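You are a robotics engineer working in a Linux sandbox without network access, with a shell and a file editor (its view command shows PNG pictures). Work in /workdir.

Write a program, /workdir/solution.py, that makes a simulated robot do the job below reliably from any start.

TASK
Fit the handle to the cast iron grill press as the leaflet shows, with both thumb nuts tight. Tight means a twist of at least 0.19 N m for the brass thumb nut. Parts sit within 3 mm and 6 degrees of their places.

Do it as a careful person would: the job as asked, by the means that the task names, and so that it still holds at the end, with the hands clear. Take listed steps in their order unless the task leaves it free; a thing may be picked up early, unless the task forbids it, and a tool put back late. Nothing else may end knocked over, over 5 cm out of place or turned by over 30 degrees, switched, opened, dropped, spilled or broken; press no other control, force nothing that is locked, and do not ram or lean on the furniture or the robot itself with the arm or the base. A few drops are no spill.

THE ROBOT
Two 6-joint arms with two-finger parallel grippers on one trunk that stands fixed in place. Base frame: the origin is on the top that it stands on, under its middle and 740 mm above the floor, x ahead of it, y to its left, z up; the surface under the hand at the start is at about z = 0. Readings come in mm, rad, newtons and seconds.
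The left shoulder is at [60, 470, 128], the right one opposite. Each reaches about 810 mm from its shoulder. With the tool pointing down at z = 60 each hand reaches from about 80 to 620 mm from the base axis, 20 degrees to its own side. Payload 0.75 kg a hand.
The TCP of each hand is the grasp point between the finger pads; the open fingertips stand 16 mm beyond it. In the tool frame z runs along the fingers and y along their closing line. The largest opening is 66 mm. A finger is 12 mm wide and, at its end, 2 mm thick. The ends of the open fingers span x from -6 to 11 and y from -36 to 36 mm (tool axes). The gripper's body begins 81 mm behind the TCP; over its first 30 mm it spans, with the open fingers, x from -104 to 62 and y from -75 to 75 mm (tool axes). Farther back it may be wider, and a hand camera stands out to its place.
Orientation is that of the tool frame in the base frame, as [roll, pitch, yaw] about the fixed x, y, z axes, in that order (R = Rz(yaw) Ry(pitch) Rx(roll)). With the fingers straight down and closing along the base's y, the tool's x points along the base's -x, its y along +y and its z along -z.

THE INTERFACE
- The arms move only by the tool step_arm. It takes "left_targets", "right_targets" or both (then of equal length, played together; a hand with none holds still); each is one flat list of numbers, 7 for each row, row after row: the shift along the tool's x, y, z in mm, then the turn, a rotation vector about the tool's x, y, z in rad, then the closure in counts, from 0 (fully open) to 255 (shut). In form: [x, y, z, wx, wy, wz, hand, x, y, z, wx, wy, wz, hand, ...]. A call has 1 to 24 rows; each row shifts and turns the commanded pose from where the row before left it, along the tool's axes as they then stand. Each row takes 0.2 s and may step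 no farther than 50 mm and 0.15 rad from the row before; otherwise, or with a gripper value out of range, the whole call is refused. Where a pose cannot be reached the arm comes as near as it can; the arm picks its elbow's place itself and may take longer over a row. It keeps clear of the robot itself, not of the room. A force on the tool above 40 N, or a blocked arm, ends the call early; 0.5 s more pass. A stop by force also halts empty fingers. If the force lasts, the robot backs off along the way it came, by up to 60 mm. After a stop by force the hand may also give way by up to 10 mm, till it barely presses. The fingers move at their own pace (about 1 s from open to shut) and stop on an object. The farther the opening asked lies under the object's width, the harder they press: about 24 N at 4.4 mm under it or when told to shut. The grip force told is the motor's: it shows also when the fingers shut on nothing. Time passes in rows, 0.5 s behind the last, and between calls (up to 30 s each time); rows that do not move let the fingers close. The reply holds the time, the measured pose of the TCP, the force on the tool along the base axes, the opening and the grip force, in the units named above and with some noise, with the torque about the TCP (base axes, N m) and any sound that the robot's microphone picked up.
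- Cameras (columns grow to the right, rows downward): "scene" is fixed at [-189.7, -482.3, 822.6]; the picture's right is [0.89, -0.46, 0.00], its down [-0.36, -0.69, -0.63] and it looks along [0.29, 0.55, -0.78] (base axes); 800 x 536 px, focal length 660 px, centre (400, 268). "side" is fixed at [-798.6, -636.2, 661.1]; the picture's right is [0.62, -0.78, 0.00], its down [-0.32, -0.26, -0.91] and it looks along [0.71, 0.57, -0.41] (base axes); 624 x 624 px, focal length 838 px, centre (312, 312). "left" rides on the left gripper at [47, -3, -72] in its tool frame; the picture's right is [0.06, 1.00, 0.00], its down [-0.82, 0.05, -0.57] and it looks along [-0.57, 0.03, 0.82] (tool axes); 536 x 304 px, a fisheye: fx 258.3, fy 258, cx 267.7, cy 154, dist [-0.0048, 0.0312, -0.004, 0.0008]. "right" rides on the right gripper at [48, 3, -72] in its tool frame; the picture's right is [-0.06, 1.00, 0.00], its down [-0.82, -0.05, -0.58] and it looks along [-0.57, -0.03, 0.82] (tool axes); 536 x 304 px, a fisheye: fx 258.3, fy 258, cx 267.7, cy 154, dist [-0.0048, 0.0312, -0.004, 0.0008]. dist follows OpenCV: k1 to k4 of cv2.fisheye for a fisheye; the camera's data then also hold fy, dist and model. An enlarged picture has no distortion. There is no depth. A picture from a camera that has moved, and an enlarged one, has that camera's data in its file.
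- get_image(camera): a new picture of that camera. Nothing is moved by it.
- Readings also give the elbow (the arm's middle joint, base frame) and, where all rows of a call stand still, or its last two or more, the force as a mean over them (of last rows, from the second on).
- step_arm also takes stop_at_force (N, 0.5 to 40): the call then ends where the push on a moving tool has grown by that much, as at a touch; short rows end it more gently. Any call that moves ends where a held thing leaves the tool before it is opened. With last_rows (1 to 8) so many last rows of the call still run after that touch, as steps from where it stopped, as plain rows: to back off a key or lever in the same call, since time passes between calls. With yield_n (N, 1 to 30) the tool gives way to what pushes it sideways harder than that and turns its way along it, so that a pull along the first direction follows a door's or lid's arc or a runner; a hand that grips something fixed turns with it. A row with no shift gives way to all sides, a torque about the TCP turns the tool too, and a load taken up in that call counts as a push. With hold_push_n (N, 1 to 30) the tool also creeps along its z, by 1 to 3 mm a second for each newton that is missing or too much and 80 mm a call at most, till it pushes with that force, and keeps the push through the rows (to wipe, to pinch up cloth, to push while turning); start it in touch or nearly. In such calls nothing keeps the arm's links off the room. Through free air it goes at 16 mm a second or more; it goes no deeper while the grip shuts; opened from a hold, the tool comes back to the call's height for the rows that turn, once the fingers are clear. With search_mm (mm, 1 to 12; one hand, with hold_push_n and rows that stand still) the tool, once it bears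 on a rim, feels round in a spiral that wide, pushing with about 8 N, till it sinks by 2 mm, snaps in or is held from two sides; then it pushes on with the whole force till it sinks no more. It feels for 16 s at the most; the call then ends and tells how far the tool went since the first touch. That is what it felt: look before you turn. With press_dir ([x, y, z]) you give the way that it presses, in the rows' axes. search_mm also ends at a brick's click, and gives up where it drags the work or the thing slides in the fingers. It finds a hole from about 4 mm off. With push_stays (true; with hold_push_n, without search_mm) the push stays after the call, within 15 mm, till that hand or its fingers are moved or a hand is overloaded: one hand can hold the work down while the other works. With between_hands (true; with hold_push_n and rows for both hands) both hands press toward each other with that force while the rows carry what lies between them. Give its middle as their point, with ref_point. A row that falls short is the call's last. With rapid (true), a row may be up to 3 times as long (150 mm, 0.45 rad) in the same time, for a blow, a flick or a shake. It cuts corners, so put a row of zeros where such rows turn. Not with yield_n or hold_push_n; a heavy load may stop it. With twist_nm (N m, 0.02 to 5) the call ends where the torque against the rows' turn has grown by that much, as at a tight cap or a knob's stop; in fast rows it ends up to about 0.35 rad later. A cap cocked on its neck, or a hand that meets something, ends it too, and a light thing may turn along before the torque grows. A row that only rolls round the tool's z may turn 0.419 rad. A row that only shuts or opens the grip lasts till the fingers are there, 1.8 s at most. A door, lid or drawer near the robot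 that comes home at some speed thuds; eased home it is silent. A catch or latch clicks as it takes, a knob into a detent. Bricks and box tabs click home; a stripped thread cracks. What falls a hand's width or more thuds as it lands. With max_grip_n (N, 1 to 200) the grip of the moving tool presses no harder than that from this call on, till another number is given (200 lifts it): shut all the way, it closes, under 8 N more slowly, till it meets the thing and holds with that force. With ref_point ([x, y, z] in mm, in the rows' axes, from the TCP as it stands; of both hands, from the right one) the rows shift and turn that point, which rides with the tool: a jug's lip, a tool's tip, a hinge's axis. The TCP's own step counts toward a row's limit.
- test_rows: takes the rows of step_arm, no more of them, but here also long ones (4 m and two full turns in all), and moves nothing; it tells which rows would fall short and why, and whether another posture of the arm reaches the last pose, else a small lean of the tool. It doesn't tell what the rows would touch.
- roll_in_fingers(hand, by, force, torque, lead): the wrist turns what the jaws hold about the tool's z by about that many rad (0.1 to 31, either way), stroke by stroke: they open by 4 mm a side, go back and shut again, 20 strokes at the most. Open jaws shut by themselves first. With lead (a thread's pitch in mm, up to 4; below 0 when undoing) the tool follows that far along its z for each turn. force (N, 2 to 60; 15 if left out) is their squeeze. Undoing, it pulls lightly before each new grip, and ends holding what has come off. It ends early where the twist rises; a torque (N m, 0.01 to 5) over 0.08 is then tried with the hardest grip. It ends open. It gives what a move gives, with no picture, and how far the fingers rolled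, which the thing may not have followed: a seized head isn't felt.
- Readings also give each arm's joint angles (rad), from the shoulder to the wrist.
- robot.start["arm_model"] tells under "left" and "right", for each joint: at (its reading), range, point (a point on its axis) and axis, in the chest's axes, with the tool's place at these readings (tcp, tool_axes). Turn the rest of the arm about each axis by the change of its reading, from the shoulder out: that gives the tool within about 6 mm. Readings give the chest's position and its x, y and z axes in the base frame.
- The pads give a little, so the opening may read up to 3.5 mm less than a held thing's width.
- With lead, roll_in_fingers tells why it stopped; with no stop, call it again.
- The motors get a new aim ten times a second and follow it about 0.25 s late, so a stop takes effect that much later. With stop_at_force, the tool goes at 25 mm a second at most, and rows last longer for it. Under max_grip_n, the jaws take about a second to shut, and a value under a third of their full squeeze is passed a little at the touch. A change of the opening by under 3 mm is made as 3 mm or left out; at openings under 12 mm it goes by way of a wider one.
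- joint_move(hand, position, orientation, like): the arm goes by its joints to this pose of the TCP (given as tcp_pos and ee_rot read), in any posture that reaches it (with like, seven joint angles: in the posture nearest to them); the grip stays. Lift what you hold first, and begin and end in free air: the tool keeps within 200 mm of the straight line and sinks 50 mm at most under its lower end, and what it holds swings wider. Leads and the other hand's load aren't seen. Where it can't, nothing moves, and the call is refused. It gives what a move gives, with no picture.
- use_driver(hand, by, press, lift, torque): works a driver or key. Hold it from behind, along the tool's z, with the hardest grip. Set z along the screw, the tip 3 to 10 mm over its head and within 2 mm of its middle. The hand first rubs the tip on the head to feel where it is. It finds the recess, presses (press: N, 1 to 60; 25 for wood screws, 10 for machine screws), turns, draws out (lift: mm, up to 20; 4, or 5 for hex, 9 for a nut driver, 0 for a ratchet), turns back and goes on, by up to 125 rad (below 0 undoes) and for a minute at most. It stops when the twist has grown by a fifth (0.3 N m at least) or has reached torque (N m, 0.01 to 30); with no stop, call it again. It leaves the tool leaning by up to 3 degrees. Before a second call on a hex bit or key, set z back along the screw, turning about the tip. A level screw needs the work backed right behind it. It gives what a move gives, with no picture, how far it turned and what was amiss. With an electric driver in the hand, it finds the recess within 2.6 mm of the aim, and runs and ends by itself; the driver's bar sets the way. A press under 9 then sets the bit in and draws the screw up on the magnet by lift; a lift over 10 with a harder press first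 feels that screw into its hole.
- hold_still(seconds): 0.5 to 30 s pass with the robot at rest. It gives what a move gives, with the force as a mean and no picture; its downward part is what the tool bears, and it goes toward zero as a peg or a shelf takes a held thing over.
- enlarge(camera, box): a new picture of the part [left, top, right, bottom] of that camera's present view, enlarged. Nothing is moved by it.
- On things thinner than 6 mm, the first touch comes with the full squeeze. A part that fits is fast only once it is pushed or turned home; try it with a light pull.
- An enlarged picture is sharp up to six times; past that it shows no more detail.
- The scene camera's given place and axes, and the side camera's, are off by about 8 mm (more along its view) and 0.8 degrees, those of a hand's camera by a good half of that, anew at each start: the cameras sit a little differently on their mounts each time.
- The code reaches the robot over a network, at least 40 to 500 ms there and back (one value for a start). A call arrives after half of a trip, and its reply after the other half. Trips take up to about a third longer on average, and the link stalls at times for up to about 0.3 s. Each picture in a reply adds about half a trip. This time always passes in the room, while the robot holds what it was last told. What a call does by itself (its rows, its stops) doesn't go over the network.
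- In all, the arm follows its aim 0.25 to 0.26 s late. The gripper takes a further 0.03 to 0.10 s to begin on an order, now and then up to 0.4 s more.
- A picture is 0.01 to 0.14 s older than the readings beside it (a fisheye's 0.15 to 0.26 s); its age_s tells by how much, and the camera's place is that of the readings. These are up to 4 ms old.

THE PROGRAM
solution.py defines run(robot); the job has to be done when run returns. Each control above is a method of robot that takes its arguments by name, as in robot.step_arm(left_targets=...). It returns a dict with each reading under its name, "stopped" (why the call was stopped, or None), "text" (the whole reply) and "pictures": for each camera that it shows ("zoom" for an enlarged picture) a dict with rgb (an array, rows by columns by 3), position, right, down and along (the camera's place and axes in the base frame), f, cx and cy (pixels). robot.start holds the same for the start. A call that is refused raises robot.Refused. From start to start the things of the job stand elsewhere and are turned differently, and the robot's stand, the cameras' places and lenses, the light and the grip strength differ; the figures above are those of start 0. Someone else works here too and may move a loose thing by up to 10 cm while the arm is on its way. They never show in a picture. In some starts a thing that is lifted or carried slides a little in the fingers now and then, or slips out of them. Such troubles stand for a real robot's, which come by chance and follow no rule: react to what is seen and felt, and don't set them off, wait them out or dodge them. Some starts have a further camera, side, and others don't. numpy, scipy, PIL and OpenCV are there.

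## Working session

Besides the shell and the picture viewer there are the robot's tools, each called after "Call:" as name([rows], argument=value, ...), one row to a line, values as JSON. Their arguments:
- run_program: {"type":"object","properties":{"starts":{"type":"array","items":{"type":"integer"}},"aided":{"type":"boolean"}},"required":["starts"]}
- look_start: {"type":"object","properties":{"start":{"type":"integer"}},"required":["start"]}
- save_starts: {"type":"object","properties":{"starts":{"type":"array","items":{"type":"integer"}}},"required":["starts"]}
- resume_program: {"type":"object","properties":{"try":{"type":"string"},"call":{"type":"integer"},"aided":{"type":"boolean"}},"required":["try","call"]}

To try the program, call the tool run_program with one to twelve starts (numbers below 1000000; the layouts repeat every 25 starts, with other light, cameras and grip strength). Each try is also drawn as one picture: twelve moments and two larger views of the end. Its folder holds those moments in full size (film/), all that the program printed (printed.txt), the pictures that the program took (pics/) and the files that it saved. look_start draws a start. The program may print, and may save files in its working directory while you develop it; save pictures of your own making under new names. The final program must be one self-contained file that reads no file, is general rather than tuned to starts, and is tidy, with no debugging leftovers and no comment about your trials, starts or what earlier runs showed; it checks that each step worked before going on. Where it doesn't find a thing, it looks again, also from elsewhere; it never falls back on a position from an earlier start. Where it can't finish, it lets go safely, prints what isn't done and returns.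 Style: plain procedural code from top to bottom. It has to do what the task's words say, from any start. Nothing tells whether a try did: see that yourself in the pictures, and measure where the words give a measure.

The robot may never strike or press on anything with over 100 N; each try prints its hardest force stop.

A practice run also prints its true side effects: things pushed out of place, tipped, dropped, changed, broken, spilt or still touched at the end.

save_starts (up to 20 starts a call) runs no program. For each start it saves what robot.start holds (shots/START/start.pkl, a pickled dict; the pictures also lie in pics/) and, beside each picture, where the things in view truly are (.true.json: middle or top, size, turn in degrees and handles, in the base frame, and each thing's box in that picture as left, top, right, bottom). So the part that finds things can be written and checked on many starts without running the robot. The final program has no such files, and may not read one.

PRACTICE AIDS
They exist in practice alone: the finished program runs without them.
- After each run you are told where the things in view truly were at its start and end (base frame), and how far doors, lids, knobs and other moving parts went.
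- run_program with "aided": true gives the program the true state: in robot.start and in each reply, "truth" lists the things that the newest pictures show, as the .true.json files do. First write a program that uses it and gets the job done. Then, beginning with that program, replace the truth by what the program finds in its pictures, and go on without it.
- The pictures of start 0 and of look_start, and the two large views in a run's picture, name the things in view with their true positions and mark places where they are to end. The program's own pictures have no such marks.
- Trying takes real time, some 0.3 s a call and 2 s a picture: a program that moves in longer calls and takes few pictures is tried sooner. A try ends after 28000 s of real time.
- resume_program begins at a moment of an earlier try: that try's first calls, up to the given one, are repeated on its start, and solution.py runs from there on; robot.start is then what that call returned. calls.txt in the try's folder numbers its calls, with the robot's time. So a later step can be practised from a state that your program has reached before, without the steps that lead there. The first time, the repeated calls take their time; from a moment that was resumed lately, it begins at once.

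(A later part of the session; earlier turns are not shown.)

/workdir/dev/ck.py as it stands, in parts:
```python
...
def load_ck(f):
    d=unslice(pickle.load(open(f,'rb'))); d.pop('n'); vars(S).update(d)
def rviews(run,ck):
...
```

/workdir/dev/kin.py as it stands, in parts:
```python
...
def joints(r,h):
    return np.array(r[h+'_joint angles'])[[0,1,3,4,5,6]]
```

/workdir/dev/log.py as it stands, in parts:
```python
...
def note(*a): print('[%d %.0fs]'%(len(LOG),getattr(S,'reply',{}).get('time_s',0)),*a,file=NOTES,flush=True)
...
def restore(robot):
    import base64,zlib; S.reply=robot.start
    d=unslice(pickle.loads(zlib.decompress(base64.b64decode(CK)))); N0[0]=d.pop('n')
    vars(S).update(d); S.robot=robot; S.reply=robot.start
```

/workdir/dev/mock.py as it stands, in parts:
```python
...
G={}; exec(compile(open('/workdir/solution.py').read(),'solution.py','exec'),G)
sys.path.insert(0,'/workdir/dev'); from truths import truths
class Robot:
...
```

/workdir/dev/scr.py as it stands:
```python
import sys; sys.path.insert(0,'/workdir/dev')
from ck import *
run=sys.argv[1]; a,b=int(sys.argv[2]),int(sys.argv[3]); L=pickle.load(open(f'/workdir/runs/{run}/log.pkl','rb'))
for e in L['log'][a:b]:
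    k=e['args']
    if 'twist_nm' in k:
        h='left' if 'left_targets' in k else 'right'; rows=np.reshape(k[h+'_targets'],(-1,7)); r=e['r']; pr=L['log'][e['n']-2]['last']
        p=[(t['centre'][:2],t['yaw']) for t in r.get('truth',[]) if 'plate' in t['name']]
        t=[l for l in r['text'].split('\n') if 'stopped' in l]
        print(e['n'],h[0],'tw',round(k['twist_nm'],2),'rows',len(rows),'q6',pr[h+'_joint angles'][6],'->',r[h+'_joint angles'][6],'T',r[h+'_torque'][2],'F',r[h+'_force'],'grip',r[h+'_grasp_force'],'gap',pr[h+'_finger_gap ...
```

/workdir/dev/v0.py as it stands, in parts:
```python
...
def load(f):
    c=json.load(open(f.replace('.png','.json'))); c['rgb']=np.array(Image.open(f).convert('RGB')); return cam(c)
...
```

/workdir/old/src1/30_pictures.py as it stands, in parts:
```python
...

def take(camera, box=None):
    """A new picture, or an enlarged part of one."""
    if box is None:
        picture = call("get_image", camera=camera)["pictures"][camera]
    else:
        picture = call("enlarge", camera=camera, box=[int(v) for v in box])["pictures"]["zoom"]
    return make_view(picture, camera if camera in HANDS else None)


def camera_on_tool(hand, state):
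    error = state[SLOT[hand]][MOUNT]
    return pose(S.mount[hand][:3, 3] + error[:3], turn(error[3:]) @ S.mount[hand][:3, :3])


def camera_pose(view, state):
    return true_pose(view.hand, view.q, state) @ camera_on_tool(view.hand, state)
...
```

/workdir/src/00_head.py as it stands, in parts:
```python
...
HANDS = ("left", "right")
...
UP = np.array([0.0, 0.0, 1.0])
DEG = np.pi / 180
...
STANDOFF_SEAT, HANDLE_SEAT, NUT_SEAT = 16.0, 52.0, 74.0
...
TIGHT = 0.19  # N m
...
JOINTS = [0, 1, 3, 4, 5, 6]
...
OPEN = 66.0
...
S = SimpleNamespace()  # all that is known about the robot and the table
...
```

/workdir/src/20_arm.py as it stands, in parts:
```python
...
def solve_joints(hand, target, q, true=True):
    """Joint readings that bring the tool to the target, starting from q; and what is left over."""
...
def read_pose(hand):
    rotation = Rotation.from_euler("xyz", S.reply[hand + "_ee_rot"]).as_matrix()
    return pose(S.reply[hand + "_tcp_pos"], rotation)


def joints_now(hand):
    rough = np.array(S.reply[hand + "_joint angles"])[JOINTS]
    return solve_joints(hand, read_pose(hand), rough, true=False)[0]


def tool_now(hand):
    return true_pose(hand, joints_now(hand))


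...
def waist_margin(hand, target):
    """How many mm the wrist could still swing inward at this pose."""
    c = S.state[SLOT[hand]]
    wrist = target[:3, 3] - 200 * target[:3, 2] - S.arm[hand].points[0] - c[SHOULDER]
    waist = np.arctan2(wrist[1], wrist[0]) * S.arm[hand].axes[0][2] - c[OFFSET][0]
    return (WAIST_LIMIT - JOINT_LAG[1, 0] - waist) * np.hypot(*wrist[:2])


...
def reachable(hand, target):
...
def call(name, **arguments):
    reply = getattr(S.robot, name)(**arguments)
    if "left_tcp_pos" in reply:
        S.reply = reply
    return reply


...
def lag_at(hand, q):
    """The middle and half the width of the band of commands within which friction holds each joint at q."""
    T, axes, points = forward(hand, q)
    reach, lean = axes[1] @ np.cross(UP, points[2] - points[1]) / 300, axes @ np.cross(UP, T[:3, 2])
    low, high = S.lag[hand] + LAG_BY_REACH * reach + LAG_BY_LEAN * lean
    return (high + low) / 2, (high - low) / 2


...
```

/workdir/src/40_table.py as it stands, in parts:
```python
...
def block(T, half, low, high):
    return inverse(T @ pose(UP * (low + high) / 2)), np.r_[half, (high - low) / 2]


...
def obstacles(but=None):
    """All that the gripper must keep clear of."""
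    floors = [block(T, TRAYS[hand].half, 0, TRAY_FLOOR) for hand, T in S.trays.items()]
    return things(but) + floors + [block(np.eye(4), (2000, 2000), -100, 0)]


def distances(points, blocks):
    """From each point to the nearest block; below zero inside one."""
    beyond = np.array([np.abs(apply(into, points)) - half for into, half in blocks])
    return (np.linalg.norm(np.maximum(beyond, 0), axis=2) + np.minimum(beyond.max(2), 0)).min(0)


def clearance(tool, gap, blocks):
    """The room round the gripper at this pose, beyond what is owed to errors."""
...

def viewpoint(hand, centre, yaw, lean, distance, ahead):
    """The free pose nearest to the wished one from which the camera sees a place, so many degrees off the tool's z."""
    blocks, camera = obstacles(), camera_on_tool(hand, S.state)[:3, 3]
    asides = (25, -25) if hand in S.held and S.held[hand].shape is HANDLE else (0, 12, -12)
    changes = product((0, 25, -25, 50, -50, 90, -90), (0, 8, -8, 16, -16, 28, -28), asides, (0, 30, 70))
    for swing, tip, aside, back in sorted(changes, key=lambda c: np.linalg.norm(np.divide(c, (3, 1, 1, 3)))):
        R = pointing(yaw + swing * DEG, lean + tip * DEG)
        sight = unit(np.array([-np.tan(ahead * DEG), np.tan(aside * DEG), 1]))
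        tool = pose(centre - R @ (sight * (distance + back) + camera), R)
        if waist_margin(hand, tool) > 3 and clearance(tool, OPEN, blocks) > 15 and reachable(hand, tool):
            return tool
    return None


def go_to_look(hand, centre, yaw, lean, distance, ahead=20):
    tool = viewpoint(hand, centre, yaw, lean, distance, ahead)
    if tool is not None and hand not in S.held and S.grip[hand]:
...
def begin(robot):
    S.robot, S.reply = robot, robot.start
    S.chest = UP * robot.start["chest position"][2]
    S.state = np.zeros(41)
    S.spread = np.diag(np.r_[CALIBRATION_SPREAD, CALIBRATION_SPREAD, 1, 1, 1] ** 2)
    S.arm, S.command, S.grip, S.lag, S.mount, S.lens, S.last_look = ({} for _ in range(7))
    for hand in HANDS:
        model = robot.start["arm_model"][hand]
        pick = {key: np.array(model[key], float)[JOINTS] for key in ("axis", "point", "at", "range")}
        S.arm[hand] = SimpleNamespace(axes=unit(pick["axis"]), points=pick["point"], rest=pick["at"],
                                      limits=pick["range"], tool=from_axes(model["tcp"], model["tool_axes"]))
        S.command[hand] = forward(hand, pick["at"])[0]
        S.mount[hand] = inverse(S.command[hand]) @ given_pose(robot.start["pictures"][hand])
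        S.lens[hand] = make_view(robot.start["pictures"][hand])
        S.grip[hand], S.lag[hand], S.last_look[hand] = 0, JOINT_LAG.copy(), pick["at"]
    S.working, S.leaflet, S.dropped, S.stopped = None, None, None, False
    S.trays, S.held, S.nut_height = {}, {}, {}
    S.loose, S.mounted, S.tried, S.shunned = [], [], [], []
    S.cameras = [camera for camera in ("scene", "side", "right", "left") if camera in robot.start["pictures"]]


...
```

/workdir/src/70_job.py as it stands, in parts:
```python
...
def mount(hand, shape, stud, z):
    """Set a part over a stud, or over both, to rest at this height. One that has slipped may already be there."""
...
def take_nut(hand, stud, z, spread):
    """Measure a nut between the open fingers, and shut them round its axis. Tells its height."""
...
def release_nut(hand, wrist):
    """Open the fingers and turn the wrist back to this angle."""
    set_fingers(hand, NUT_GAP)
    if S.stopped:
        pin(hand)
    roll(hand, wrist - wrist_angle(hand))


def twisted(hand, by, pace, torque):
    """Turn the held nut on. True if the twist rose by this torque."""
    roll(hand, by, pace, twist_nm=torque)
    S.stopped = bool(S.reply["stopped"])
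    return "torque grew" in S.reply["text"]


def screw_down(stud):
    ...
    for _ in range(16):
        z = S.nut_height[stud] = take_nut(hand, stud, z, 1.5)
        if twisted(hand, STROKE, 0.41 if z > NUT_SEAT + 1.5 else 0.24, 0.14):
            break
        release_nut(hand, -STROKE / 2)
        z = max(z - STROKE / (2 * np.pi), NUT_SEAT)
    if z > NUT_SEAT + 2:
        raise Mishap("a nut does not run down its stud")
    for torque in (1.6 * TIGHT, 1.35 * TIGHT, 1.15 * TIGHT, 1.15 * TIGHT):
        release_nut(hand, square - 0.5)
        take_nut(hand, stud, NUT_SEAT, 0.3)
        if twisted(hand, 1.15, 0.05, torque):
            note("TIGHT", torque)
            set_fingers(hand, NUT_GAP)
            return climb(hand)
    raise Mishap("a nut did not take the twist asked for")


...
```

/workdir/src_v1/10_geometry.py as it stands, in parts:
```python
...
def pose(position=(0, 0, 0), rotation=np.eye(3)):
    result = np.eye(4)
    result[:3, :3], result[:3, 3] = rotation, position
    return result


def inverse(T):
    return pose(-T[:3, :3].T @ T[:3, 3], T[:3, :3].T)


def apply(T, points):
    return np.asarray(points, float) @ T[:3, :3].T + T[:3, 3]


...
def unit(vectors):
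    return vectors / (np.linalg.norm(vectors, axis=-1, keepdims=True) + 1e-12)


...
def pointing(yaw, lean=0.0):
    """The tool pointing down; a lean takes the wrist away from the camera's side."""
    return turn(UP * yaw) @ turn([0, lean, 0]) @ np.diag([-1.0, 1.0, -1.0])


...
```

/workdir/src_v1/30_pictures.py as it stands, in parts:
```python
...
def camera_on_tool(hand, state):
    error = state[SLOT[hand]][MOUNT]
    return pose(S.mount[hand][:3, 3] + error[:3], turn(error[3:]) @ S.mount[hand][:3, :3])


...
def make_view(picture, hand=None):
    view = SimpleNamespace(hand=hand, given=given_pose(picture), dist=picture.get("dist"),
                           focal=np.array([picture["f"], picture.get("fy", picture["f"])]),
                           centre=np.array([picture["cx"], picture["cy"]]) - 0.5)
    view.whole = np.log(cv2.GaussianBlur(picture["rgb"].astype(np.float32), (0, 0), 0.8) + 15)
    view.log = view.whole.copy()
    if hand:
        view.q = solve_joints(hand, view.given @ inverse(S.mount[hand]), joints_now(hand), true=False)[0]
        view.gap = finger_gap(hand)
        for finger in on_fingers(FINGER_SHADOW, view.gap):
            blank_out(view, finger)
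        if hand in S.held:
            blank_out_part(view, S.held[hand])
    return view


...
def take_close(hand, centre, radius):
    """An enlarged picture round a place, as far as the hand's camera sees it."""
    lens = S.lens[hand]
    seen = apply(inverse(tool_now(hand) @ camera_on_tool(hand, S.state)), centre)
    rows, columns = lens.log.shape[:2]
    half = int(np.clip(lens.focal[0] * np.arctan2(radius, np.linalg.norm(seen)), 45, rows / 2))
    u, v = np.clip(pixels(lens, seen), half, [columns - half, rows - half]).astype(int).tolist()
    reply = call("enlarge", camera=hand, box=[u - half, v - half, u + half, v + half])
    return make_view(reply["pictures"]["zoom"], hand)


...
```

View /workdir/start0/pics/000_scene.png

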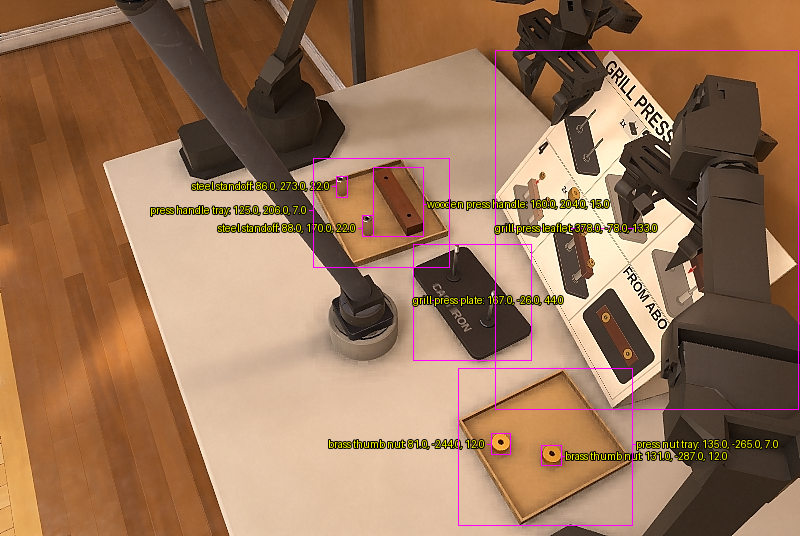

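```bash
cd /workdir && sed -n 37,62p runs/023_start302/notes.txt | cut -c1-220; echo; sed -n 56,70p runs/023_start303/notes.txt | cut -c1-220; echo; sed -n 43,60p runs/023_start308/notes.txt | cut -c1-220; grep -c slipped runs/023_*/notes.txt runs/022_*/notes.txt runs/021_*/notes.txt; cat dev/mont.py
```

```text
[99 223s] look left [104.04 202.33] [('handle', [166.5, 175.1, 5.4], 1.41), ('standoff', [104.3, 202.6, 3.8], 1.9), ('standoff', [110.3, 262.9, 4.2], 1.38)] 5 [131.92 177.81]
[103 230s] pick standoff 4.0 [ 0. 24.] 30 0.98 [-0.35 -0.05  0.05]
[106 236s]   down [-0.18  0.72  0.01 -0.    0.   -0.  ]
[109 240s] held 0.99 109 0 0 [-0.21  0.39 -0.37 -0.12  0.01  0.  ] 15.0
[109 240s] over 3.0 1.8 [45.41 23.99]
[110 243s]    <step_arm> ['stopped in row 8 (left hand): the held thing left the tool; the commanded pose is now the measured one'] stopped in row 8 (left hand): the held thing left the tool; the commanded pose is now th
[110 243s] MISHAP the standoff slipped out of the fingers
[111 244s]    TRUTH steel standoff [99.0, 224.0, 12.0] yaw 13.0 tilt 90 [1.0, 22.0]
[115 249s] look left [110.54 200.96] [('handle', [166.4, 175.2, 4.5], 1.62), ('standoff', [110.3, 262.3, 3.7], 1.82)] 4 [131.83 177.59]
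[118 255s] look left [110.27 262.34] [('standoff', [110.7, 263.4, 3.7], 1.87)] 4 [132.16 178.61]
[122 263s] pick standoff 4.0 [ 0. 24.] 30 0.98 [-0.22 -0.04 -0.03]
[124 268s]   down [ 0.13  0.22 -0.06 -0.    0.    0.  ]
[126 271s]    <step_arm> ['stopped in row 6 (left hand): the held thing left the tool; the commanded pose is now the measured one'] stopped in row 6 (left hand): the held thing left the tool; the commanded pose is now th
[126 271s] MISHAP the standoff slipped out of the fingers
[132 280s] look left [116.21 262.98] [('standoff', [111.1, 260.4, 3.8], 1.98)] 4 [132.59 178.44]
[135 287s] look left [111.08 260.4 ] [('standoff', [111.0, 260.7, 3.8], 1.95)] 4 [132.43 178.53]
[139 294s] pick standoff 4.0 [ 0. 24.] 30 0.99 [-0.51  0.01  0.05]
[142 300s]   down [-0.13  0.01  0.19  0.   -0.    0.  ]
[145 303s] held 0.95 105 0 0 [-0.44  0.42 -0.09 -0.18 -0.09 -0.  ] 14.6
[145 303s] over 3.0 1.8 [45.41 24.09]
[149 311s] plate left True 1.0 87 0.2 [-0.58  0.1  -0.18  2.23 -0.71  0.28] [ 3.22 -0.74 -0.02] [171.69 -45.61] -104.57
[150 311s] stud 1 True 1.0 65 0.9 [ 0.48 -0.01 -0.06]
[151 311s] held 0.97 106 0 0 [ 0.35 -0.3  -1.54  0.12  0.89 -0.  ] 14.6
[155 320s] settled 0.7 [-0.27 -0.04  0.2  -0.1   0.13  0.15]
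[156 320s] held 0.98 108 0 0 [ 0.01 -0.01 -0.02  0.02  0.02 -0.  ] 14.6
[158 322s] held 0.98 108 0 0 [-0.   -0.    0.02  0.01 -0.    0.  ] 14.6

[150 304s] lowered [-0.3  -0.32 -0.68  0.11  0.04  0.25] [1.0, -3.9, 0.3]
[153 308s]    on standoff [-0.02  0.1  15.51] 0.81 91
[153 308s] CHECKPOINT s1 call 153
[158 316s] look left [197.6   97.83] [('handle', [175.8, 201.7, 4.0], 1.46), ('standoff', [198.4, 99.1, -0.2], 1.67)] 4 [141.4  200.66]
[163 328s] pick standoff 3.5 [90. 12.] 30 0.88 [-0.58  0.06  0.35]
[166 334s]   down [-0.34 -0.36 -1.13  0.    0.    0.  ]
[169 337s] held 0.94 108 0 0 [ 0.55 -0.15 -1.3  -0.29 -0.16 -0.  ] 15.0
[169 337s] over 3.0 2.6 [67.98 12.16]
[172 343s]    <step_arm> ['stopped in row 6 (left hand): the held thing left the tool; the commanded pose is now the measured one'] stopped in row 6 (left hand): the held thing left the tool; the commanded pose is now th
[172 343s] MISHAP the standoff slipped out of the fingers
[173 344s]    TRUTH steel standoff [219.0, -17.0, 20.0] yaw -128.0 tilt 90 [9.0, 31.0]
[177 350s] look left [190.74   9.81] [('handle', [175.5, 201.8, 4.0], 1.52)] 3 [141.33 201.55]
[180 357s] look left [120. 210.] [('handle', [176.3, 202.0, 5.4], 1.68)] 3 [141.36 201.2 ]
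[183 363s] look left [210. 170.] [('handle', [176.0, 202.2, 3.4], 1.7)] 3 [142.33 200.63]
[186 369s] look left [ 40. 220.] [('handle', [175.9, 202.0, 5.4], 1.86)] 3 [140.95 201.25]

[128 264s] plate left True 1.0 127 0.1 [-0.39 -0.12  0.22  2.49 -1.71 -0.54] [ 2.08 -3.16 -6.82] [182.73 -47.06] 84.46
[128 264s] reach 0.0 [31.32  0.69  0.18] None [8, 11]
[128 264s] CHECKPOINT reach call 128
[131 270s] look left [ 94.62 191.77] [('handle', [169.4, 187.8, 3.5], 1.56), ('standoff', [94.5, 190.9, 3.6], 1.88), ('standoff', [92.5, 290.3, 0.0], 1.46)] 5 [134.89 185.94]
[136 279s] pick standoff 4.0 [ 0. 12.] 30 0.93 [ 0.07 -0.29 -0.81]
[138 283s]   down [ 0.27 -0.5  -0.45 -0.   -0.    0.  ]
[141 287s] held 0.45 52 -25 0 [-1.86 -0.52 -3.2   0.56 -1.71  0.01] 14.6
[141 287s] MISHAP the standoff is not seen in the fingers as it should be
[144 294s]    <step_arm> ['stopped in row 6 (left hand): the held thing left the tool; the commanded pose is now the measured one'] stopped in row 6 (left hand): the held thing left the tool; the commanded pose is now th
[144 294s] MISHAP the standoff slipped out of the fingers
[145 296s]    TRUTH steel standoff [90.0, 239.0, 12.0] yaw -44.0 tilt 90 [2.0, 22.0]
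[149 301s] look left [118.09 265.41] [('standoff', [92.5, 291.0, -0.3], 1.82)] 4 [135.2  187.16]
[152 307s] look left [ 92.55 290.96] [('standoff', [91.8, 290.9, -0.5], 1.72)] 4 [134.28 186.36]
[157 319s] pick standoff 3.2 [-60.  30.] 30 1.0 [-0.03  0.13 -0.1 ]
[159 323s]   down [-0.14  0.72  0.92 -0.   -0.   -0.  ]
[162 326s] held 0.98 98 0 0 [-1.04 -0.18  1.09 -0.01 -0.01  0.  ] 15.0
[162 326s] over 3.0 2.6 [84.46 30.01]
[167 338s] plate left True 1.0 54 0.5 [-0.52 -0.09  0.22  2.47 -1.77 -0.52] [ 2.15 -3.21 -6.89] [182.26 -47.  ] 84.41
runs/023_start302/notes.txt:2
runs/023_start303/notes.txt:1
runs/023_start304/notes.txt:0
runs/023_start306/notes.txt:0
runs/023_start307/notes.txt:0
runs/023_start308/notes.txt:1
runs/023_start311/notes.txt:0
runs/023_start314/notes.txt:1
runs/023_start315/notes.txt:0
runs/023_start317/notes.txt:0
runs/023_start319/notes.txt:0
runs/023_start322/notes.txt:0
runs/022_start12/notes.txt:0
runs/021_start202/notes.txt:2
runs/021_start204/notes.txt:0
runs/021_start207/notes.txt:1
runs/021_start208/notes.txt:0
runs/021_start217/notes.txt:0
runs/021_start221/notes.txt:1
import sys,glob
from PIL import Image,ImageDraw
def mont(files,cols=3,scale=1,out='/tmp/a.png'):
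    ims=[Image.open(f).convert('RGB') if isinstance(f,str) else Image.fromarray(f) for f in files]
    w=int(max(i.size[0] for i in ims)*scale);h=int(max(i.size[1] for i in ims)*scale)
    W=Image.new('RGB',(w*min(cols,len(ims)),h*((len(ims)+cols-1)//cols)))
    for k,i in enumerate(ims):
        i=i.resize((int(i.size[0]*scale),int(i.size[1]*scale)),Image.LANCZOS)
        if isinstance(files[k],str): ImageDraw.Draw(i).text((3,3),files[k].split('/')[-1],fill=(0,255,0))
        W.paste(i,((k%cols)*w,(k//cols)*h))
    W.save(out)
if __name__=='__main__':
    mont(sys.argv[3:],int(sys.argv[1]),float(sys.argv[2]))
```

```bash
cd /workdir && ls runs/023_start303/pics | grep png | sed -n 30,42p | tr '\n' ' '; ls runs/023_start308/pics | grep png | sed -n 28,42p | tr '\n' ' '; python3 dev/mont.py 3 0.75 runs/023_start302/pics/120_right.png runs/023_start302/pics/126_zoom.png runs/023_start302/pics/130_zoom.png runs/023_start302/pics/137_zoom.png runs/023_start302/pics/144_zoom.png runs/023_start302/pics/147_zoom.png; python3 - <<'E'
import json
from PIL import Image
print(Image.open('/workdir/runs/023_start302/pics/126_zoom.png').size)
E
```

```text
122_left.png 128_right.png 129_zoom.png 143_right.png 149_zoom.png 155_zoom.png 161_zoom.png 166_left.png 167_zoom.png 168_zoom.png 171_zoom.png 173_zoom.png 181_zoom.png 106_right.png 107_zoom.png 122_right.png 125_right.png 126_zoom.png 139_right.png 144_left.png 145_zoom.png 159_left.png 163_zoom.png 168_zoom.png 174_zoom.png 183_zoom.png 186_zoom.png 192_zoom.png (536, 536)
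```

View /tmp/a.png

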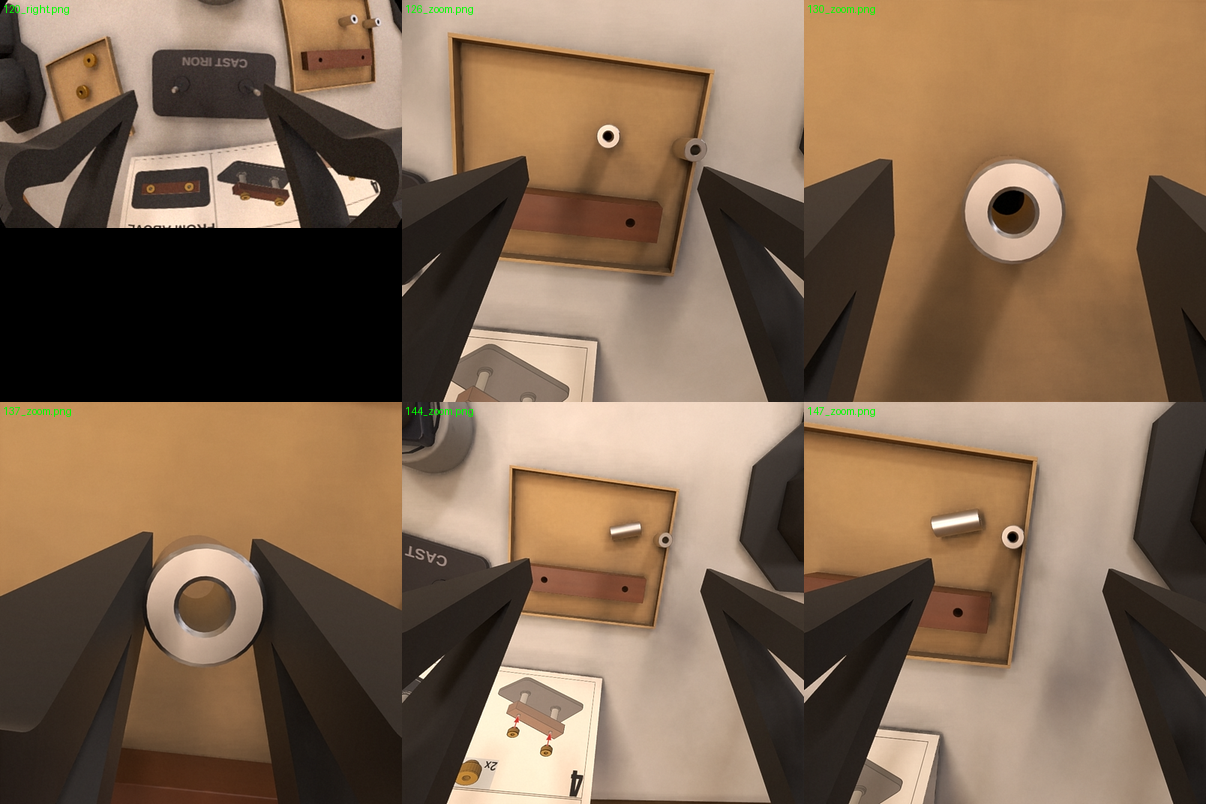

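```bash
cd /workdir && ls runs/023_start302/pics/*.png | wc -l; grep -c "enlarge\|get_image" runs/023_start302/calls.txt; sed -n 100,120p runs/023_start302/calls.txt | cut -c1-120
```

```text
128
124
100 226.6 s step_arm
101 227.6 s joint_move
102 229.7 s step_arm
103 230.0 s enlarge
104 232.1 s step_arm
105 233.5 s step_arm
106 235.7 s step_arm
107 237.3 s step_arm
108 239.5 s step_arm
109 239.8 s enlarge
110 242.8 s step_arm
111 244.0 s step_arm
112 245.8 s step_arm
113 246.9 s joint_move
114 248.9 s step_arm
115 249.2 s enlarge
116 252.9 s joint_move
117 255.2 s step_arm
118 255.4 s enlarge
119 259.8 s step_arm
120 260.8 s joint_move
```

```bash
cd /workdir && for r in 021_start202 021_start207 021_start221 023_start314; do echo == $r; grep -B1 -A3 "slipped" runs/$r/notes.txt | grep -v "<step" | cut -c1-170; done; grep -l "slipped\|left the tool" runs/0[01]*/notes.txt; python3 - <<'E'
import json
t=json.load(open('/workdir/shots/0/pics/000_scene.true.json')) if __import__('os').path.exists('/workdir/shots/0/pics/000_scene.true.json') else None
print(t)
E
```

```text
== 021_start202
[278 569s] MISHAP the handle slipped out of the fingers
[284 579s] look left [120. 210.] [('handle', [178.3, 174.8, 3.2], 1.59)] 3 [132.02 179.58]
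[287 585s] look left [178.35 174.81] [('handle', [178.4, 175.5, 5.2], 1.73)] 3 [132.69 179.79]
[287 585s] stage [260. 230.   0.] 3.5476132049915936
--
[359 748s] MISHAP the handle slipped out of the fingers
[365 760s] look left [120. 210.] [('handle', [268.8, 228.8, 0.8], 1.85)] 3 [132.23 179.55]
[368 768s] look left [268.84 228.77] [('handle', [269.0, 230.4, 1.1], 1.81)] 3 [131.94 181.23]
[368 768s] stage [160. 180.   4.] 3.441568444074187
== 021_start207
[247 496s] MISHAP the handle slipped out of the fingers
[253 507s] look left [120. 210.] [('handle', [185.2, 177.0, 5.1], 1.63)] 3 [150.71 177.17]
[256 514s] look left [185.19 176.98] [('handle', [185.6, 176.9, 5.2], 1.82)] 3 [151.63 176.94]
[256 514s] stage [270. 340.   0.] 3.536167454559064
== 021_start221
[181 342s] MISHAP the standoff slipped out of the fingers
[187 350s] look left [ 72.73 176.86] [('standoff', [71.7, 175.9, 3.9], 1.88), ('standoff', [27.3, 230.5, 4.0], 1.75)] 5 [ 89.23 234.39]
[191 358s] pick standoff 3.9 [15. 18.] 30 0.96 [ 0.12 -0.92  0.47]
[195 365s]   down [-0.35  0.21 -0.61  0.    0.   -0.  ]
== 023_start314
[145 312s] MISHAP the standoff slipped out of the fingers
[151 321s] look left [100.82 206.18] [('handle', [125.8, 253.0, 4.8], 1.81), ('standoff', [98.1, 204.4, 3.8], 1.96)] 4 [125.77 211.95]
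[154 327s] look left [ 98.14 204.43] [('handle', [125.5, 252.3, 4.6], 1.79), ('standoff', [97.8, 203.8, 3.8], 1.82)] 4 [125.33 211.39]
[158 334s] pick standoff 4.0 [ 0. 18.] 30 0.98 [-0.51 -0.31 -0.1 ]
runs/011_start16/notes.txt
runs/015_start1/notes.txt
{'time_s': 0.0, 'things': [{'name': 'grill press plate', 'centre': [167.0, -26.0, 44.0], 'size': [190.0, 104.0, 87.0], 'yaw': -88.0, 'tilt': 0, 'foot_top_z': [0.0, 87.0], 'box': [413, 244, 531, 360]}, {'name': 'wooden press handle', 'centre': [160.0, 204.0, 15.0], 'size': [144.0, 30.0, 22.0], 'yaw': -93.0, 'tilt': 0, 'foot_top_z': [4.0, 26.0], 'box': [373, 167, 423, 236]}, {'name': 'steel standoff', 'centre': [86.0, 273.0, 22.0], 'size': [16.0, 15.0, 36.0], 'yaw': 25.0, 'tilt': 0, 'foot_top_z': [4.0, 40.0], 'box': [336, 176, 347, 197]}, {'name': 'steel standoff', 'centre': [88.0, 170.0, 22.0], 'size': [16.0, 15.0, 36.0], 'yaw': -93.0, 'tilt': 0, 'foot_top_z': [4.0, 40.0], 'box': [362, 215, 373, 236]}, {'name': 'brass thumb nut', 'centre': [131.0, -287.0, 12.0], 'size': [24.0, 23.0, 15.0], 'yaw': 113.0, 'tilt': 0, 'foot_top_z': [4.0, 19.0], 'box': [541, 445, 561, 465]}, {'name': 'brass thumb nut', 'centre': [81.0, -244.0, 12.0], 'size': [24.0, 23.0, 15.0], 'yaw': -180.0, 'tilt': 0, 'foot_top_z': [4.0, 19.0], 'box': [491, 433, 510, 454]}, {'name': 'grill press leaflet', 'centre': [378.0, -78.0, 133.0], 'size': [420.0, 193.0, 265.0], 'yaw': -100.0, 'tilt': 0, 'foot_top_z': [0.0, 265.0], 'box': [495, 50, 798, 409]}, {'name': 'press nut tray', 'centre': [135.0, -265.0, 7.0], 'size': [150.0, 170.0, 14.0], 'yaw': -90.0, 'tilt': 0, 'foot_top_z': [0.0, 14.0], 'box': [458, 368, 632, 525]}, {'name': 'press handle tray', 'centre': [125.0, 206.0, 7.0], 'size': [190.0, 170.0, 14.0], 'yaw': -93.0, 'tilt': 0, 'foot_top_z': [0.0, 14.0],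 'box': [313, 158, 449, 267]}]}
```

```bash
cd /workdir && grep -h "^\[.*held" runs/023_*/notes.txt | awk '{print $4}' | sort -n | uniq -c | head -20; grep -n "held" runs/023_*/notes.txt | grep -v " 0 0 \[" | cut -c1-160 | head -20; grep -h entered runs/023_*/notes.txt | awk '{print}' | cut -c1-140 | head -5
```

```text
      8 ['stopped
      1 0.45
      1 0.67
      6 0.68
      5 0.69
      6 0.7
      5 0.71
      2 0.72
      2 0.73
      1 0.74
      2 0.75
      7 0.76
      5 0.77
      5 0.78
      8 0.79
      6 0.8
      3 0.81
      5 0.82
      9 0.83
     10 0.84
runs/023_start302/notes.txt:42:[110 243s]    <step_arm> ['stopped in row 8 (left hand): the held thing left the tool; the commanded pose is now the measured one
runs/023_start302/notes.txt:49:[126 271s]    <step_arm> ['stopped in row 6 (left hand): the held thing left the tool; the commanded pose is now the measured one
runs/023_start303/notes.txt:64:[172 343s]    <step_arm> ['stopped in row 6 (left hand): the held thing left the tool; the commanded pose is now the measured one
runs/023_start304/notes.txt:78:[221 472s] held 0.76 253 0 -4 [ 0.27  0.62 -5.24  0.06  0.4   0.43] 29.3
runs/023_start304/notes.txt:122:[310 626s] held 0.79 91 0 -4 [-0.14 -0.05 -3.95 -0.07  0.19  0.  ] 22.0
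runs/023_start306/notes.txt:73:[196 335s] held 0.72 197 -25 0 [-0.54 -0.37  3.35  0.02  0.15 -0.36] 29.1
runs/023_start306/notes.txt:79:[207 349s] held 0.74 202 -25 0 [ 0.11  0.32  4.22 -0.06 -0.4  -0.05] 29.1
runs/023_start306/notes.txt:81:[214 362s] held 0.69 189 -25 0 [ 0.05  0.01  0.24 -0.1   0.11  0.1 ] 29.1
runs/023_start306/notes.txt:82:[216 365s] held 0.7 190 -25 0 [-0.04  0.01 -0.08  0.06 -0.12 -0.02] 29.1
runs/023_start306/notes.txt:179:[485 799s]    <step_arm> ['stopped in row 22 (left hand): the held thing left the tool; the commanded pose is now the measured o
runs/023_start307/notes.txt:73:[196 344s] held 0.68 190 -25 0 [-0.69  0.49 -0.43  0.06 -0.01 -0.06] 29.0
runs/023_start307/notes.txt:79:[206 356s] held 0.71 196 -25 0 [ 0.16 -0.02 -1.17 -0.09 -0.32 -0.09] 29.0
runs/023_start307/notes.txt:81:[214 368s] held 0.7 195 -25 0 [-0.01  0.01 -0.12 -0.   -0.08  0.04] 29.0
runs/023_start307/notes.txt:82:[216 371s] held 0.71 198 -25 0 [-0.   -0.02  0.01 -0.01 -0.    0.  ] 29.0
runs/023_start307/notes.txt:105:[268 451s] held 0.75 85 -25 0 [-0.38  0.5  -3.93  0.08  0.47 -0.  ] 22.7
runs/023_start307/notes.txt:157:[410 691s]    <step_arm> ['stopped in row 15 (right hand): the held thing left the tool; the commanded pose is now the measured 
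runs/023_start308/notes.txt:49:[141 287s] held 0.45 52 -25 0 [-1.86 -0.52 -3.2   0.56 -1.71  0.01] 14.6
runs/023_start308/notes.txt:51:[144 294s]    <step_arm> ['stopped in row 6 (left hand): the held thing left the tool; the commanded pose is now the measured one
runs/023_start311/notes.txt:78:[210 373s] held 0.7 196 -25 0 [-0.93  0.73 -0.21 -0.03 -0.51 -0.06] 29.1
runs/023_start311/notes.txt:86:[229 401s] held 0.71 198 -25 0 [-0.22  0.09 -0.29 -0.05 -0.41 -0.09] 29.1
[158 322s] entered [-0.42 -0.18 -4.01 -0.15  0.59  2.15] 0.0 [1.2, 0.0, 0.5]
[171 340s] entered [ 1.12  0.13 -2.73  0.06 -0.05  0.88] 0.0 [0.3, -1.2, -0.2]
[140 288s] entered [-0.99  0.32 -5.98 -0.11  0.48  1.33] 0.0 [-1.8, 6.0, -1.8]
[149 299s] entered [ 0.14  0.36 -1.39 -0.35  0.23  0.49] 0.1 [-2.4, 3.3, -2.8]
[168 367s] entered [ 0.12 -0.7  -2.19 -1.13 -0.25  0.59] 0.0 [0.0, 0.8, -0.9]
```

```bash
cd /workdir && for s in 304 306 307 311 314 315 317 322; do echo == $s; python3 dev/scr.py 023_start$s 0 9999 | grep -v "tw 0.14" | sed 's/\[(\[/[/; s/ stopped.*//' | cut -c1-175; done
```

```text
== 304
384 l tw 0.3 rows 23 q6 1.904 -> 0.78 T 0.52 F [-1.5, 4.7, 1.3] grip 30.1 gap 22.4 17.9 [169.0, -19.0], -91.0)] 
414 l tw 0.3 rows 23 q6 1.923 -> 1.691 T -0.16 F [0.6, -2.9, 2.4] grip 29.7 gap 22.4 22.0 [169.0, -19.0], -91.0)] in row 6: the torque grew by the amount asked; the comm
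474 r tw 0.3 rows 23 q6 0.763 -> 1.272 T -0.16 F [-0.4, 3.7, 1.4] grip 29.9 gap 22.8 22.0 [169.0, -19.0], -91.0)] in row 12: the torque grew by the amount asked; the co
== 306
348 r tw 0.3 rows 23 q6 0.826 -> 1.957 T 0.37 F [0.1, 4.8, 0.3] grip 23.3 gap 22.0 17.4 [167.0, -71.0], -101.0)] 
356 r tw 0.26 rows 23 q6 0.791 -> 1.059 T -0.12 F [-0.4, -0.2, 0.2] grip 22.6 gap 22.9 22.3 [167.0, -70.0], -101.0)] in row 7: the torque grew by the amount asked; the com
425 l tw 0.3 rows 23 q6 1.768 -> 0.641 T 0.15 F [-1.0, 3.9, 0.5] grip 23.3 gap 22.6 18.3 [172.0, -74.0], -104.0)] 
454 l tw 0.3 rows 23 q6 1.812 -> 0.674 T 0.3 F [0.1, 1.7, 2.4] grip 22.7 gap 22.9 12.4 [177.0, -76.0], -108.0)] 
485 l tw 0.3 rows 23 q6 1.772 -> 0.726 T -0.05 F [-0.4, 0.2, 0.7] grip 17.7 gap 22.3 0.0 [183.0, -84.0], -111.0)] in row 22: the held thing left the tool; the commanded 
517 l tw 0.3 rows 23 q6 1.798 -> 1.295 T 0.01 F [0.1, 0.9, 0.3] grip 22.8 gap 22.0 19.5 [184.0, -85.0], -112.0)] in row 11: the torque grew by the amount asked; the com
== 307
346 r tw 0.3 rows 23 q6 0.55 -> 1.576 T -0.32 F [0.2, 3.1, 0.5] grip 32.9 gap 22.8 19.7 [188.0, -43.0], -70.0)] in row 22: the torque grew by the amount asked; the co
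410 r tw 0.3 rows 23 q6 0.77 -> 1.475 T 0.03 F [0.5, 1.8, 0.2] grip 26.1 gap 22.6 0.0 [191.0, -42.0], -71.0)] in row 15: the held thing left the tool; the commanded
418 r tw 0.26 rows 23 q6 0.84 -> 1.096 T -0.06 F [0.1, 0.4, -0.1] grip 32.8 gap 21.9 22.0 [192.0, -41.0], -71.0)] in row 6: the torque grew by the amount asked; the com
== 311
379 r tw 0.3 rows 23 q6 0.885 -> 1.691 T 0.05 F [-0.9, -1.1, 0.5] grip 32.9 gap 22.4 19.0 [168.0, -69.0], -106.0)] in row 18: the torque grew by the amount asked; the co
438 r tw 0.3 rows 23 q6 0.853 -> 1.031 T -0.17 F [0.2, 1.7, 4.1] grip 33.2 gap 21.8 22.1 [167.0, -71.0], -106.0)] in row 5: the torque grew by the amount asked; the com
== 314
350 l tw 0.3 rows 23 q6 1.702 -> 0.641 T 0.06 F [-1.2, 3.6, -1.0] grip 30.4 gap 22.8 18.9 [184.0, -42.0], -122.0)] in row 23: the torque grew by the amount asked; the com
412 r tw 0.3 rows 23 q6 0.784 -> 0.878 T -0.11 F [-0.4, -2.3, 1.1] grip 30.9 gap 22.1 22.1 [184.0, -42.0], -122.0)] in row 3: the torque grew by the amount asked; the com
== 315
335 r tw 0.3 rows 23 q6 0.78 -> 0.916 T -0.05 F [-0.9, -0.2, 1.2] grip 33.5 gap 22.0 22.0 [170.0, -75.0], -93.0)] in row 4: the torque grew by the amount asked; the com
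408 l tw 0.3 rows 23 q6 1.731 -> 0.595 T 0.35 F [-0.4, 4.9, -0.3] grip 32.6 gap 22.7 21.2 [174.0, -80.0], -97.0)] 
434 l tw 0.3 rows 23 q6 1.801 -> 0.761 T -0.43 F [-0.5, 5.7, -0.1] grip 33.4 gap 22.0 17.3 [179.0, -83.0], -101.0)] in row 23: the torque grew by the amount asked; the com
== 317
340 r tw 0.3 rows 23 q6 0.651 -> 1.794 T -0.07 F [-2.2, -1.0, -0.3] grip 32.9 gap 22.8 18.6 [262.0, -37.0], 91.0)] 
365 r tw 0.3 rows 23 q6 0.627 -> 1.545 T -0.03 F [1.2, 2.6, 0.7] grip 25.9 gap 21.8 0.0 [269.0, -39.0], 87.0)] in row 19: the held thing left the tool; the commanded
394 r tw 0.3 rows 23 q6 0.649 -> 0.677 T -0.15 F [-0.2, 0.8, 2.1] grip 32.7 gap 22.0 22.0 [269.0, -39.0], 87.0)] in row 3: the torque grew by the amount asked; the com
458 r tw 0.3 rows 23 q6 0.475 -> 0.646 T -0.16 F [-2.0, -1.8, 0.8] grip 32.9 gap 22.1 22.0 [268.0, -41.0], 87.0)] in row 5: the torque grew by the amount asked; the com
== 322
421 r tw 0.3 rows 23 q6 0.71 -> 1.204 T -0.11 F [-0.5, 0.0, -0.8] grip 26.9 gap 23.0 22.0 [170.0, -57.0], -97.0)] in row 12: the torque grew by the amount asked; the co
481 l tw 0.3 rows 23 q6 1.801 -> 0.67 T -0.01 F [-0.3, 0.7, 0.4] grip 27.4 gap 22.0 17.6 [175.0, -60.0], -100.0)] in row 23: the torque grew by the amount asked; the com
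```

```bash
cd /workdir && cp -r src src_v2 && python3 - <<'E'
import sys; sys.path.insert(0,'/workdir/dev'); from ed import *
# joints kept up to date from readings and pictures
fn('20_arm.py','joints_now','''
def take_readings(reply):
    S.reply = reply
    for hand in HANDS:
        rough = np.array(reply[hand + "_joint angles"])[JOINTS]
        S.joints[hand] = solve_joints(hand, read_pose(hand), rough, true=False)[0]
''')
sub('20_arm.py','''        S.reply = reply
    return reply''','''        take_readings(reply)
    return reply''')
sub('20_arm.py','joints_now(hand)','S.joints[hand]',0)
sub('20_arm.py','''    q = S.joints[hand] + lag_at(hand, S.joints[hand])[0]''','''    q = S.joints[hand] + lag_at(hand, S.joints[hand])[0]''')
sub('30_pictures.py','''        view.q = solve_joints(hand, view.given @ inverse(S.mount[hand]), joints_now(hand), true=False)[0]
''','''        view.q = solve_joints(hand, view.given @ inverse(S.mount[hand]), S.joints[hand], true=False)[0]
''')
fn('30_pictures.py','take','''
def take(camera, box=None):
    """A picture, or a part of it enlarged. It is older than its readings, so the hand has to have come to rest."""
    if camera not in HANDS:
        return make_view(call("get_image", camera=camera)["pictures"][camera])
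    for _ in range(4):
        reply = call("enlarge", camera=camera, box=box) if box else call("get_image", camera=camera)
        view, before = make_view(reply["pictures"]["zoom" if box else camera], camera), tool_now(camera)
        S.joints[camera] = view.q
        creep = np.linalg.norm(apply(tool_now(camera) - before, UP * 80))
        if creep > 0.3: note("   creep", round(creep, 2))
        if creep < 0.6:
            break
    return view
''')
sub('30_pictures.py','''    reply = call("enlarge", camera=hand, box=[u - half, v - half, u + half, v + half])
    return make_view(reply["pictures"]["zoom"], hand)''','''    return take(hand, [u - half, v - half, u + half, v + half])''')
sub('40_table.py','''    S.robot, S.reply = robot, robot.start
''','''    S.robot = robot
''')
sub('40_table.py','''    S.arm, S.command, S.grip, S.lag, S.mount, S.lens, S.last_look = ({} for _ in range(7))''','''    S.arm, S.joints, S.command, S.grip, S.lag, S.mount, S.lens, S.last_look = ({} for _ in range(8))''')
sub('40_table.py','''    S.working, S.leaflet, S.dropped, S.stopped = None, None, None, False
''','''    take_readings(robot.start)
    S.working, S.leaflet, S.dropped, S.stopped = None, None, None, False
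''')
fn('40_table.py','viewpoint','''
def viewpoint(hand, centre, yaw, lean, distance, ahead):
    """The free pose nearest to the wished one from which the camera sees a place, so many degrees off the tool's z."""
    blocks, camera = obstacles(), camera_on_tool(hand, S.state)[:3, 3]
    held = [block(part.pose, part.shape.half, 0, part.shape.top) for part in S.held.values()]
    changes = product((0, 25, -25, 50, -50, 90, -90), (0, 8, -8, 16, -16, 28, -28), (0, 12, -12, 25, -25), (0, 30, 70))
    for swing, tip, aside, back in sorted(changes, key=lambda c: np.linalg.norm(np.divide(c, (3, 1, 1, 3)))):
        R = pointing(yaw + swing * DEG, lean + tip * DEG)
        sight = unit(np.array([-np.tan(ahead * DEG), np.tan(aside * DEG), 1]))
        if held and distances(camera + np.outer(np.arange(50, 150, 4), sight), held).min() < 7:
            continue
        tool = pose(centre - R @ (sight * (distance + back) + camera), R)
        if waist_margin(hand, tool) > 3 and clearance(tool, OPEN, blocks) > 15 and reachable(hand, tool):
            return tool
    return None
''')
sub('70_job.py','''    for torque in (1.6 * TIGHT, 1.35 * TIGHT, 1.15 * TIGHT, 1.15 * TIGHT):
        release_nut(hand, square - 0.5)
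        take_nut(hand, stud, NUT_SEAT, 0.3)
        if twisted(hand, 1.15, 0.05, torque):''','''    for torque in TIGHT * np.array([1.25, 1.25, 1.15, 1.15, 1.05, 1.05]):
        release_nut(hand, square - 0.25)
        take_nut(hand, stud, NUT_SEAT, 0.3)
        if twisted(hand, 0.5, 0.05, float(torque)):''')
E
grep -n "joints_now" src/*.py dev/log.py dev/off.py dev/ck.py dev/mock.py; sed -i 's/S.reply=e\[.last.\];/take_readings(e["last"]);/' dev/off.py dev/ck.py; sed -i 's/vars(S).update(d); S.robot=robot; S.reply=robot.start/vars(S).update(d); S.robot=robot; S.joints={}; take_readings(robot.start)/' dev/log.py; sed -i "s/d.pop('n'); vars(S).update(d)/d.pop('n'); vars(S).update(d); S.joints=getattr(S,'joints',{})/" dev/ck.py; sed -n '/MISHAP the fingers did not shut on the nut/,+0p' runs/023_start322/notes.txt; grep -n "nut" runs/023_start322/notes.txt | sed -n 1,40p | cut -c1-200
```

```text
[224 465s] MISHAP the fingers did not shut on the nut as they should
[239 501s] MISHAP the fingers did not shut on the nut as they should
[254 538s] MISHAP the fingers did not shut on the nut as they should
[269 574s] MISHAP the fingers did not shut on the nut as they should
[287 615s] MISHAP the fingers did not shut on the nut as they should
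9:[34 76s] look right [ 120. -210.] [('nut', [54.8, -191.9, 3.8], 1.86), ('nut', [155.7, -272.8, 4.1], 1.81)] 2 [ 123.8  -249.01]
10:[37 82s] look right [ 210. -170.] [('nut', [156.7, -273.5, 4.1], 1.85), ('nut', [153.5, -101.8, 8.9], 1.46)] 3 [ 125.18 -249.48]
11:[40 88s] look right [  40. -220.] [('nut', [54.6, -191.3, 3.8], 1.97), ('nut', [156.2, -272.7, 4.2], 1.84)] 2 [ 123.1  -248.59]
84:[214 440s] look right [  54.61 -191.32] [('nut', [54.8, -190.1, 3.9], 1.98), ('nut', [155.6, -271.5, 4.2], 1.52)] 2 [ 123.31 -247.49]
86:[219 452s] pick nut -1.8 [-15.  20.] 37.6 0.92 [ 0.05 -0.13 -0.21]
88:[224 465s] MISHAP the fingers did not shut on the nut as they should
89:[230 475s] look right [  54.86 -190.22] [('nut', [53.7, -190.2, 3.8], 1.93)] 2 [  95.08 -266.76]
90:[236 490s] pick nut 1.4 [165. -24.] 37.6 0.83 [ 0.54 -0.28  0.18]
92:[239 501s] MISHAP the fingers did not shut on the nut as they should
93:[246 516s] look right [  54.24 -190.46] [('nut', [52.7, -191.6, 3.7], 1.92)] 2 [  97.39 -266.66]
94:[251 527s] pick nut 0.8 [-30.  24.] 37.6 0.93 [-0.21  0.05  0.71]
96:[254 538s] MISHAP the fingers did not shut on the nut as they should
97:[260 548s] look right [  52.51 -191.5 ] [('nut', [52.7, -192.9, 3.7], 1.93)] 2 [  81.39 -272.34]
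98:[266 563s] pick nut 0.7 [150. -30.] 37.6 0.83 [ 1.03 -0.35  0.43]
100:[269 574s] MISHAP the fingers did not shut on the nut as they should
101:[276 588s] look right [  53.73 -193.29] [('nut', [52.6, -193.7, 3.7], 1.92)] 2 [  80.99 -272.58]
102:[281 600s] pick nut -1.0 [-30.  24.] 37.6 1.0 [-0.11  0.01  0.62]
104:[287 615s] MISHAP the fingers did not shut on the nut as they should
105:[293 626s] look right [  52.53 -193.67] [('nut', [51.6, -194.9, 3.7], 1.92)] 2 [  80.38 -273.34]
106:[298 636s] pick nut -0.5 [-15.  30.] 37.6 0.95 [0.24 0.29 0.12]
108:[302 646s]    TRUTH brass thumb nut [48.0, -195.0, 13.0] yaw 20.0 tilt 4 [4.0, 22.0]
119:[324 679s]    on nut [-0.23  0.16 80.45] 0.85 85
121:[328 685s] look right [ 155.63 -271.54] [('nut', [96.8, -314.6, 3.6], 1.78)] 1 [  81.3 -270.5]
122:[332 694s] look right [ 120. -210.] [('nut', [96.2, -314.1, 4.2], 1.81)] 1 [  83.95 -270.82]
123:[335 701s] look right [  96.18 -314.06] [('nut', [96.4, -314.5, 3.6], 1.88)] 1 [  81.35 -271.28]
124:[340 714s] pick nut 3.0 [60. 18.] 37.6 0.96 [-0.4   0.19  0.94]
136:[364 753s]    on nut [-0.06 -0.27 79.93] 0.83 92
139:[370 761s]    on nut [ 0.02 -0.37 80.48] 0.83 94
141:[375 770s]    on nut [-0.83  0.34 79.35] 0.81 93
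143:[382 784s]    on nut [ 0.3  -0.17 78.36] 0.77 86
145:[388 796s]    on nut [ 0.1  -0.02 77.48] 0.79 91
147:[395 810s]    on nut [-0.13  0.11 76.68] 0.81 93
149:[400 821s]    on nut [-0.07 -0.   75.81] 0.84 97
151:[405 832s]    on nut [ 0.66 -0.53 75.26] 0.83 96
153:[411 848s]    on nut [ 0.29 -0.48 74.08] 0.81 94
155:[417 860s]    on nut [ 0.89 -1.07 73.68] 0.81 93
160:[431 888s]    on nut [ 0.05 -0.52 79.69] 0.76 86
162:[436 896s]    on nut [ 0.88 -0.35 79.55] 0.8 92
164:[441 907s]    on nut [-0.1  -0.45 78.96] 0.74 85
166:[446 918s]    on nut [-0.21 -0.33 78.31] 0.81 92
```

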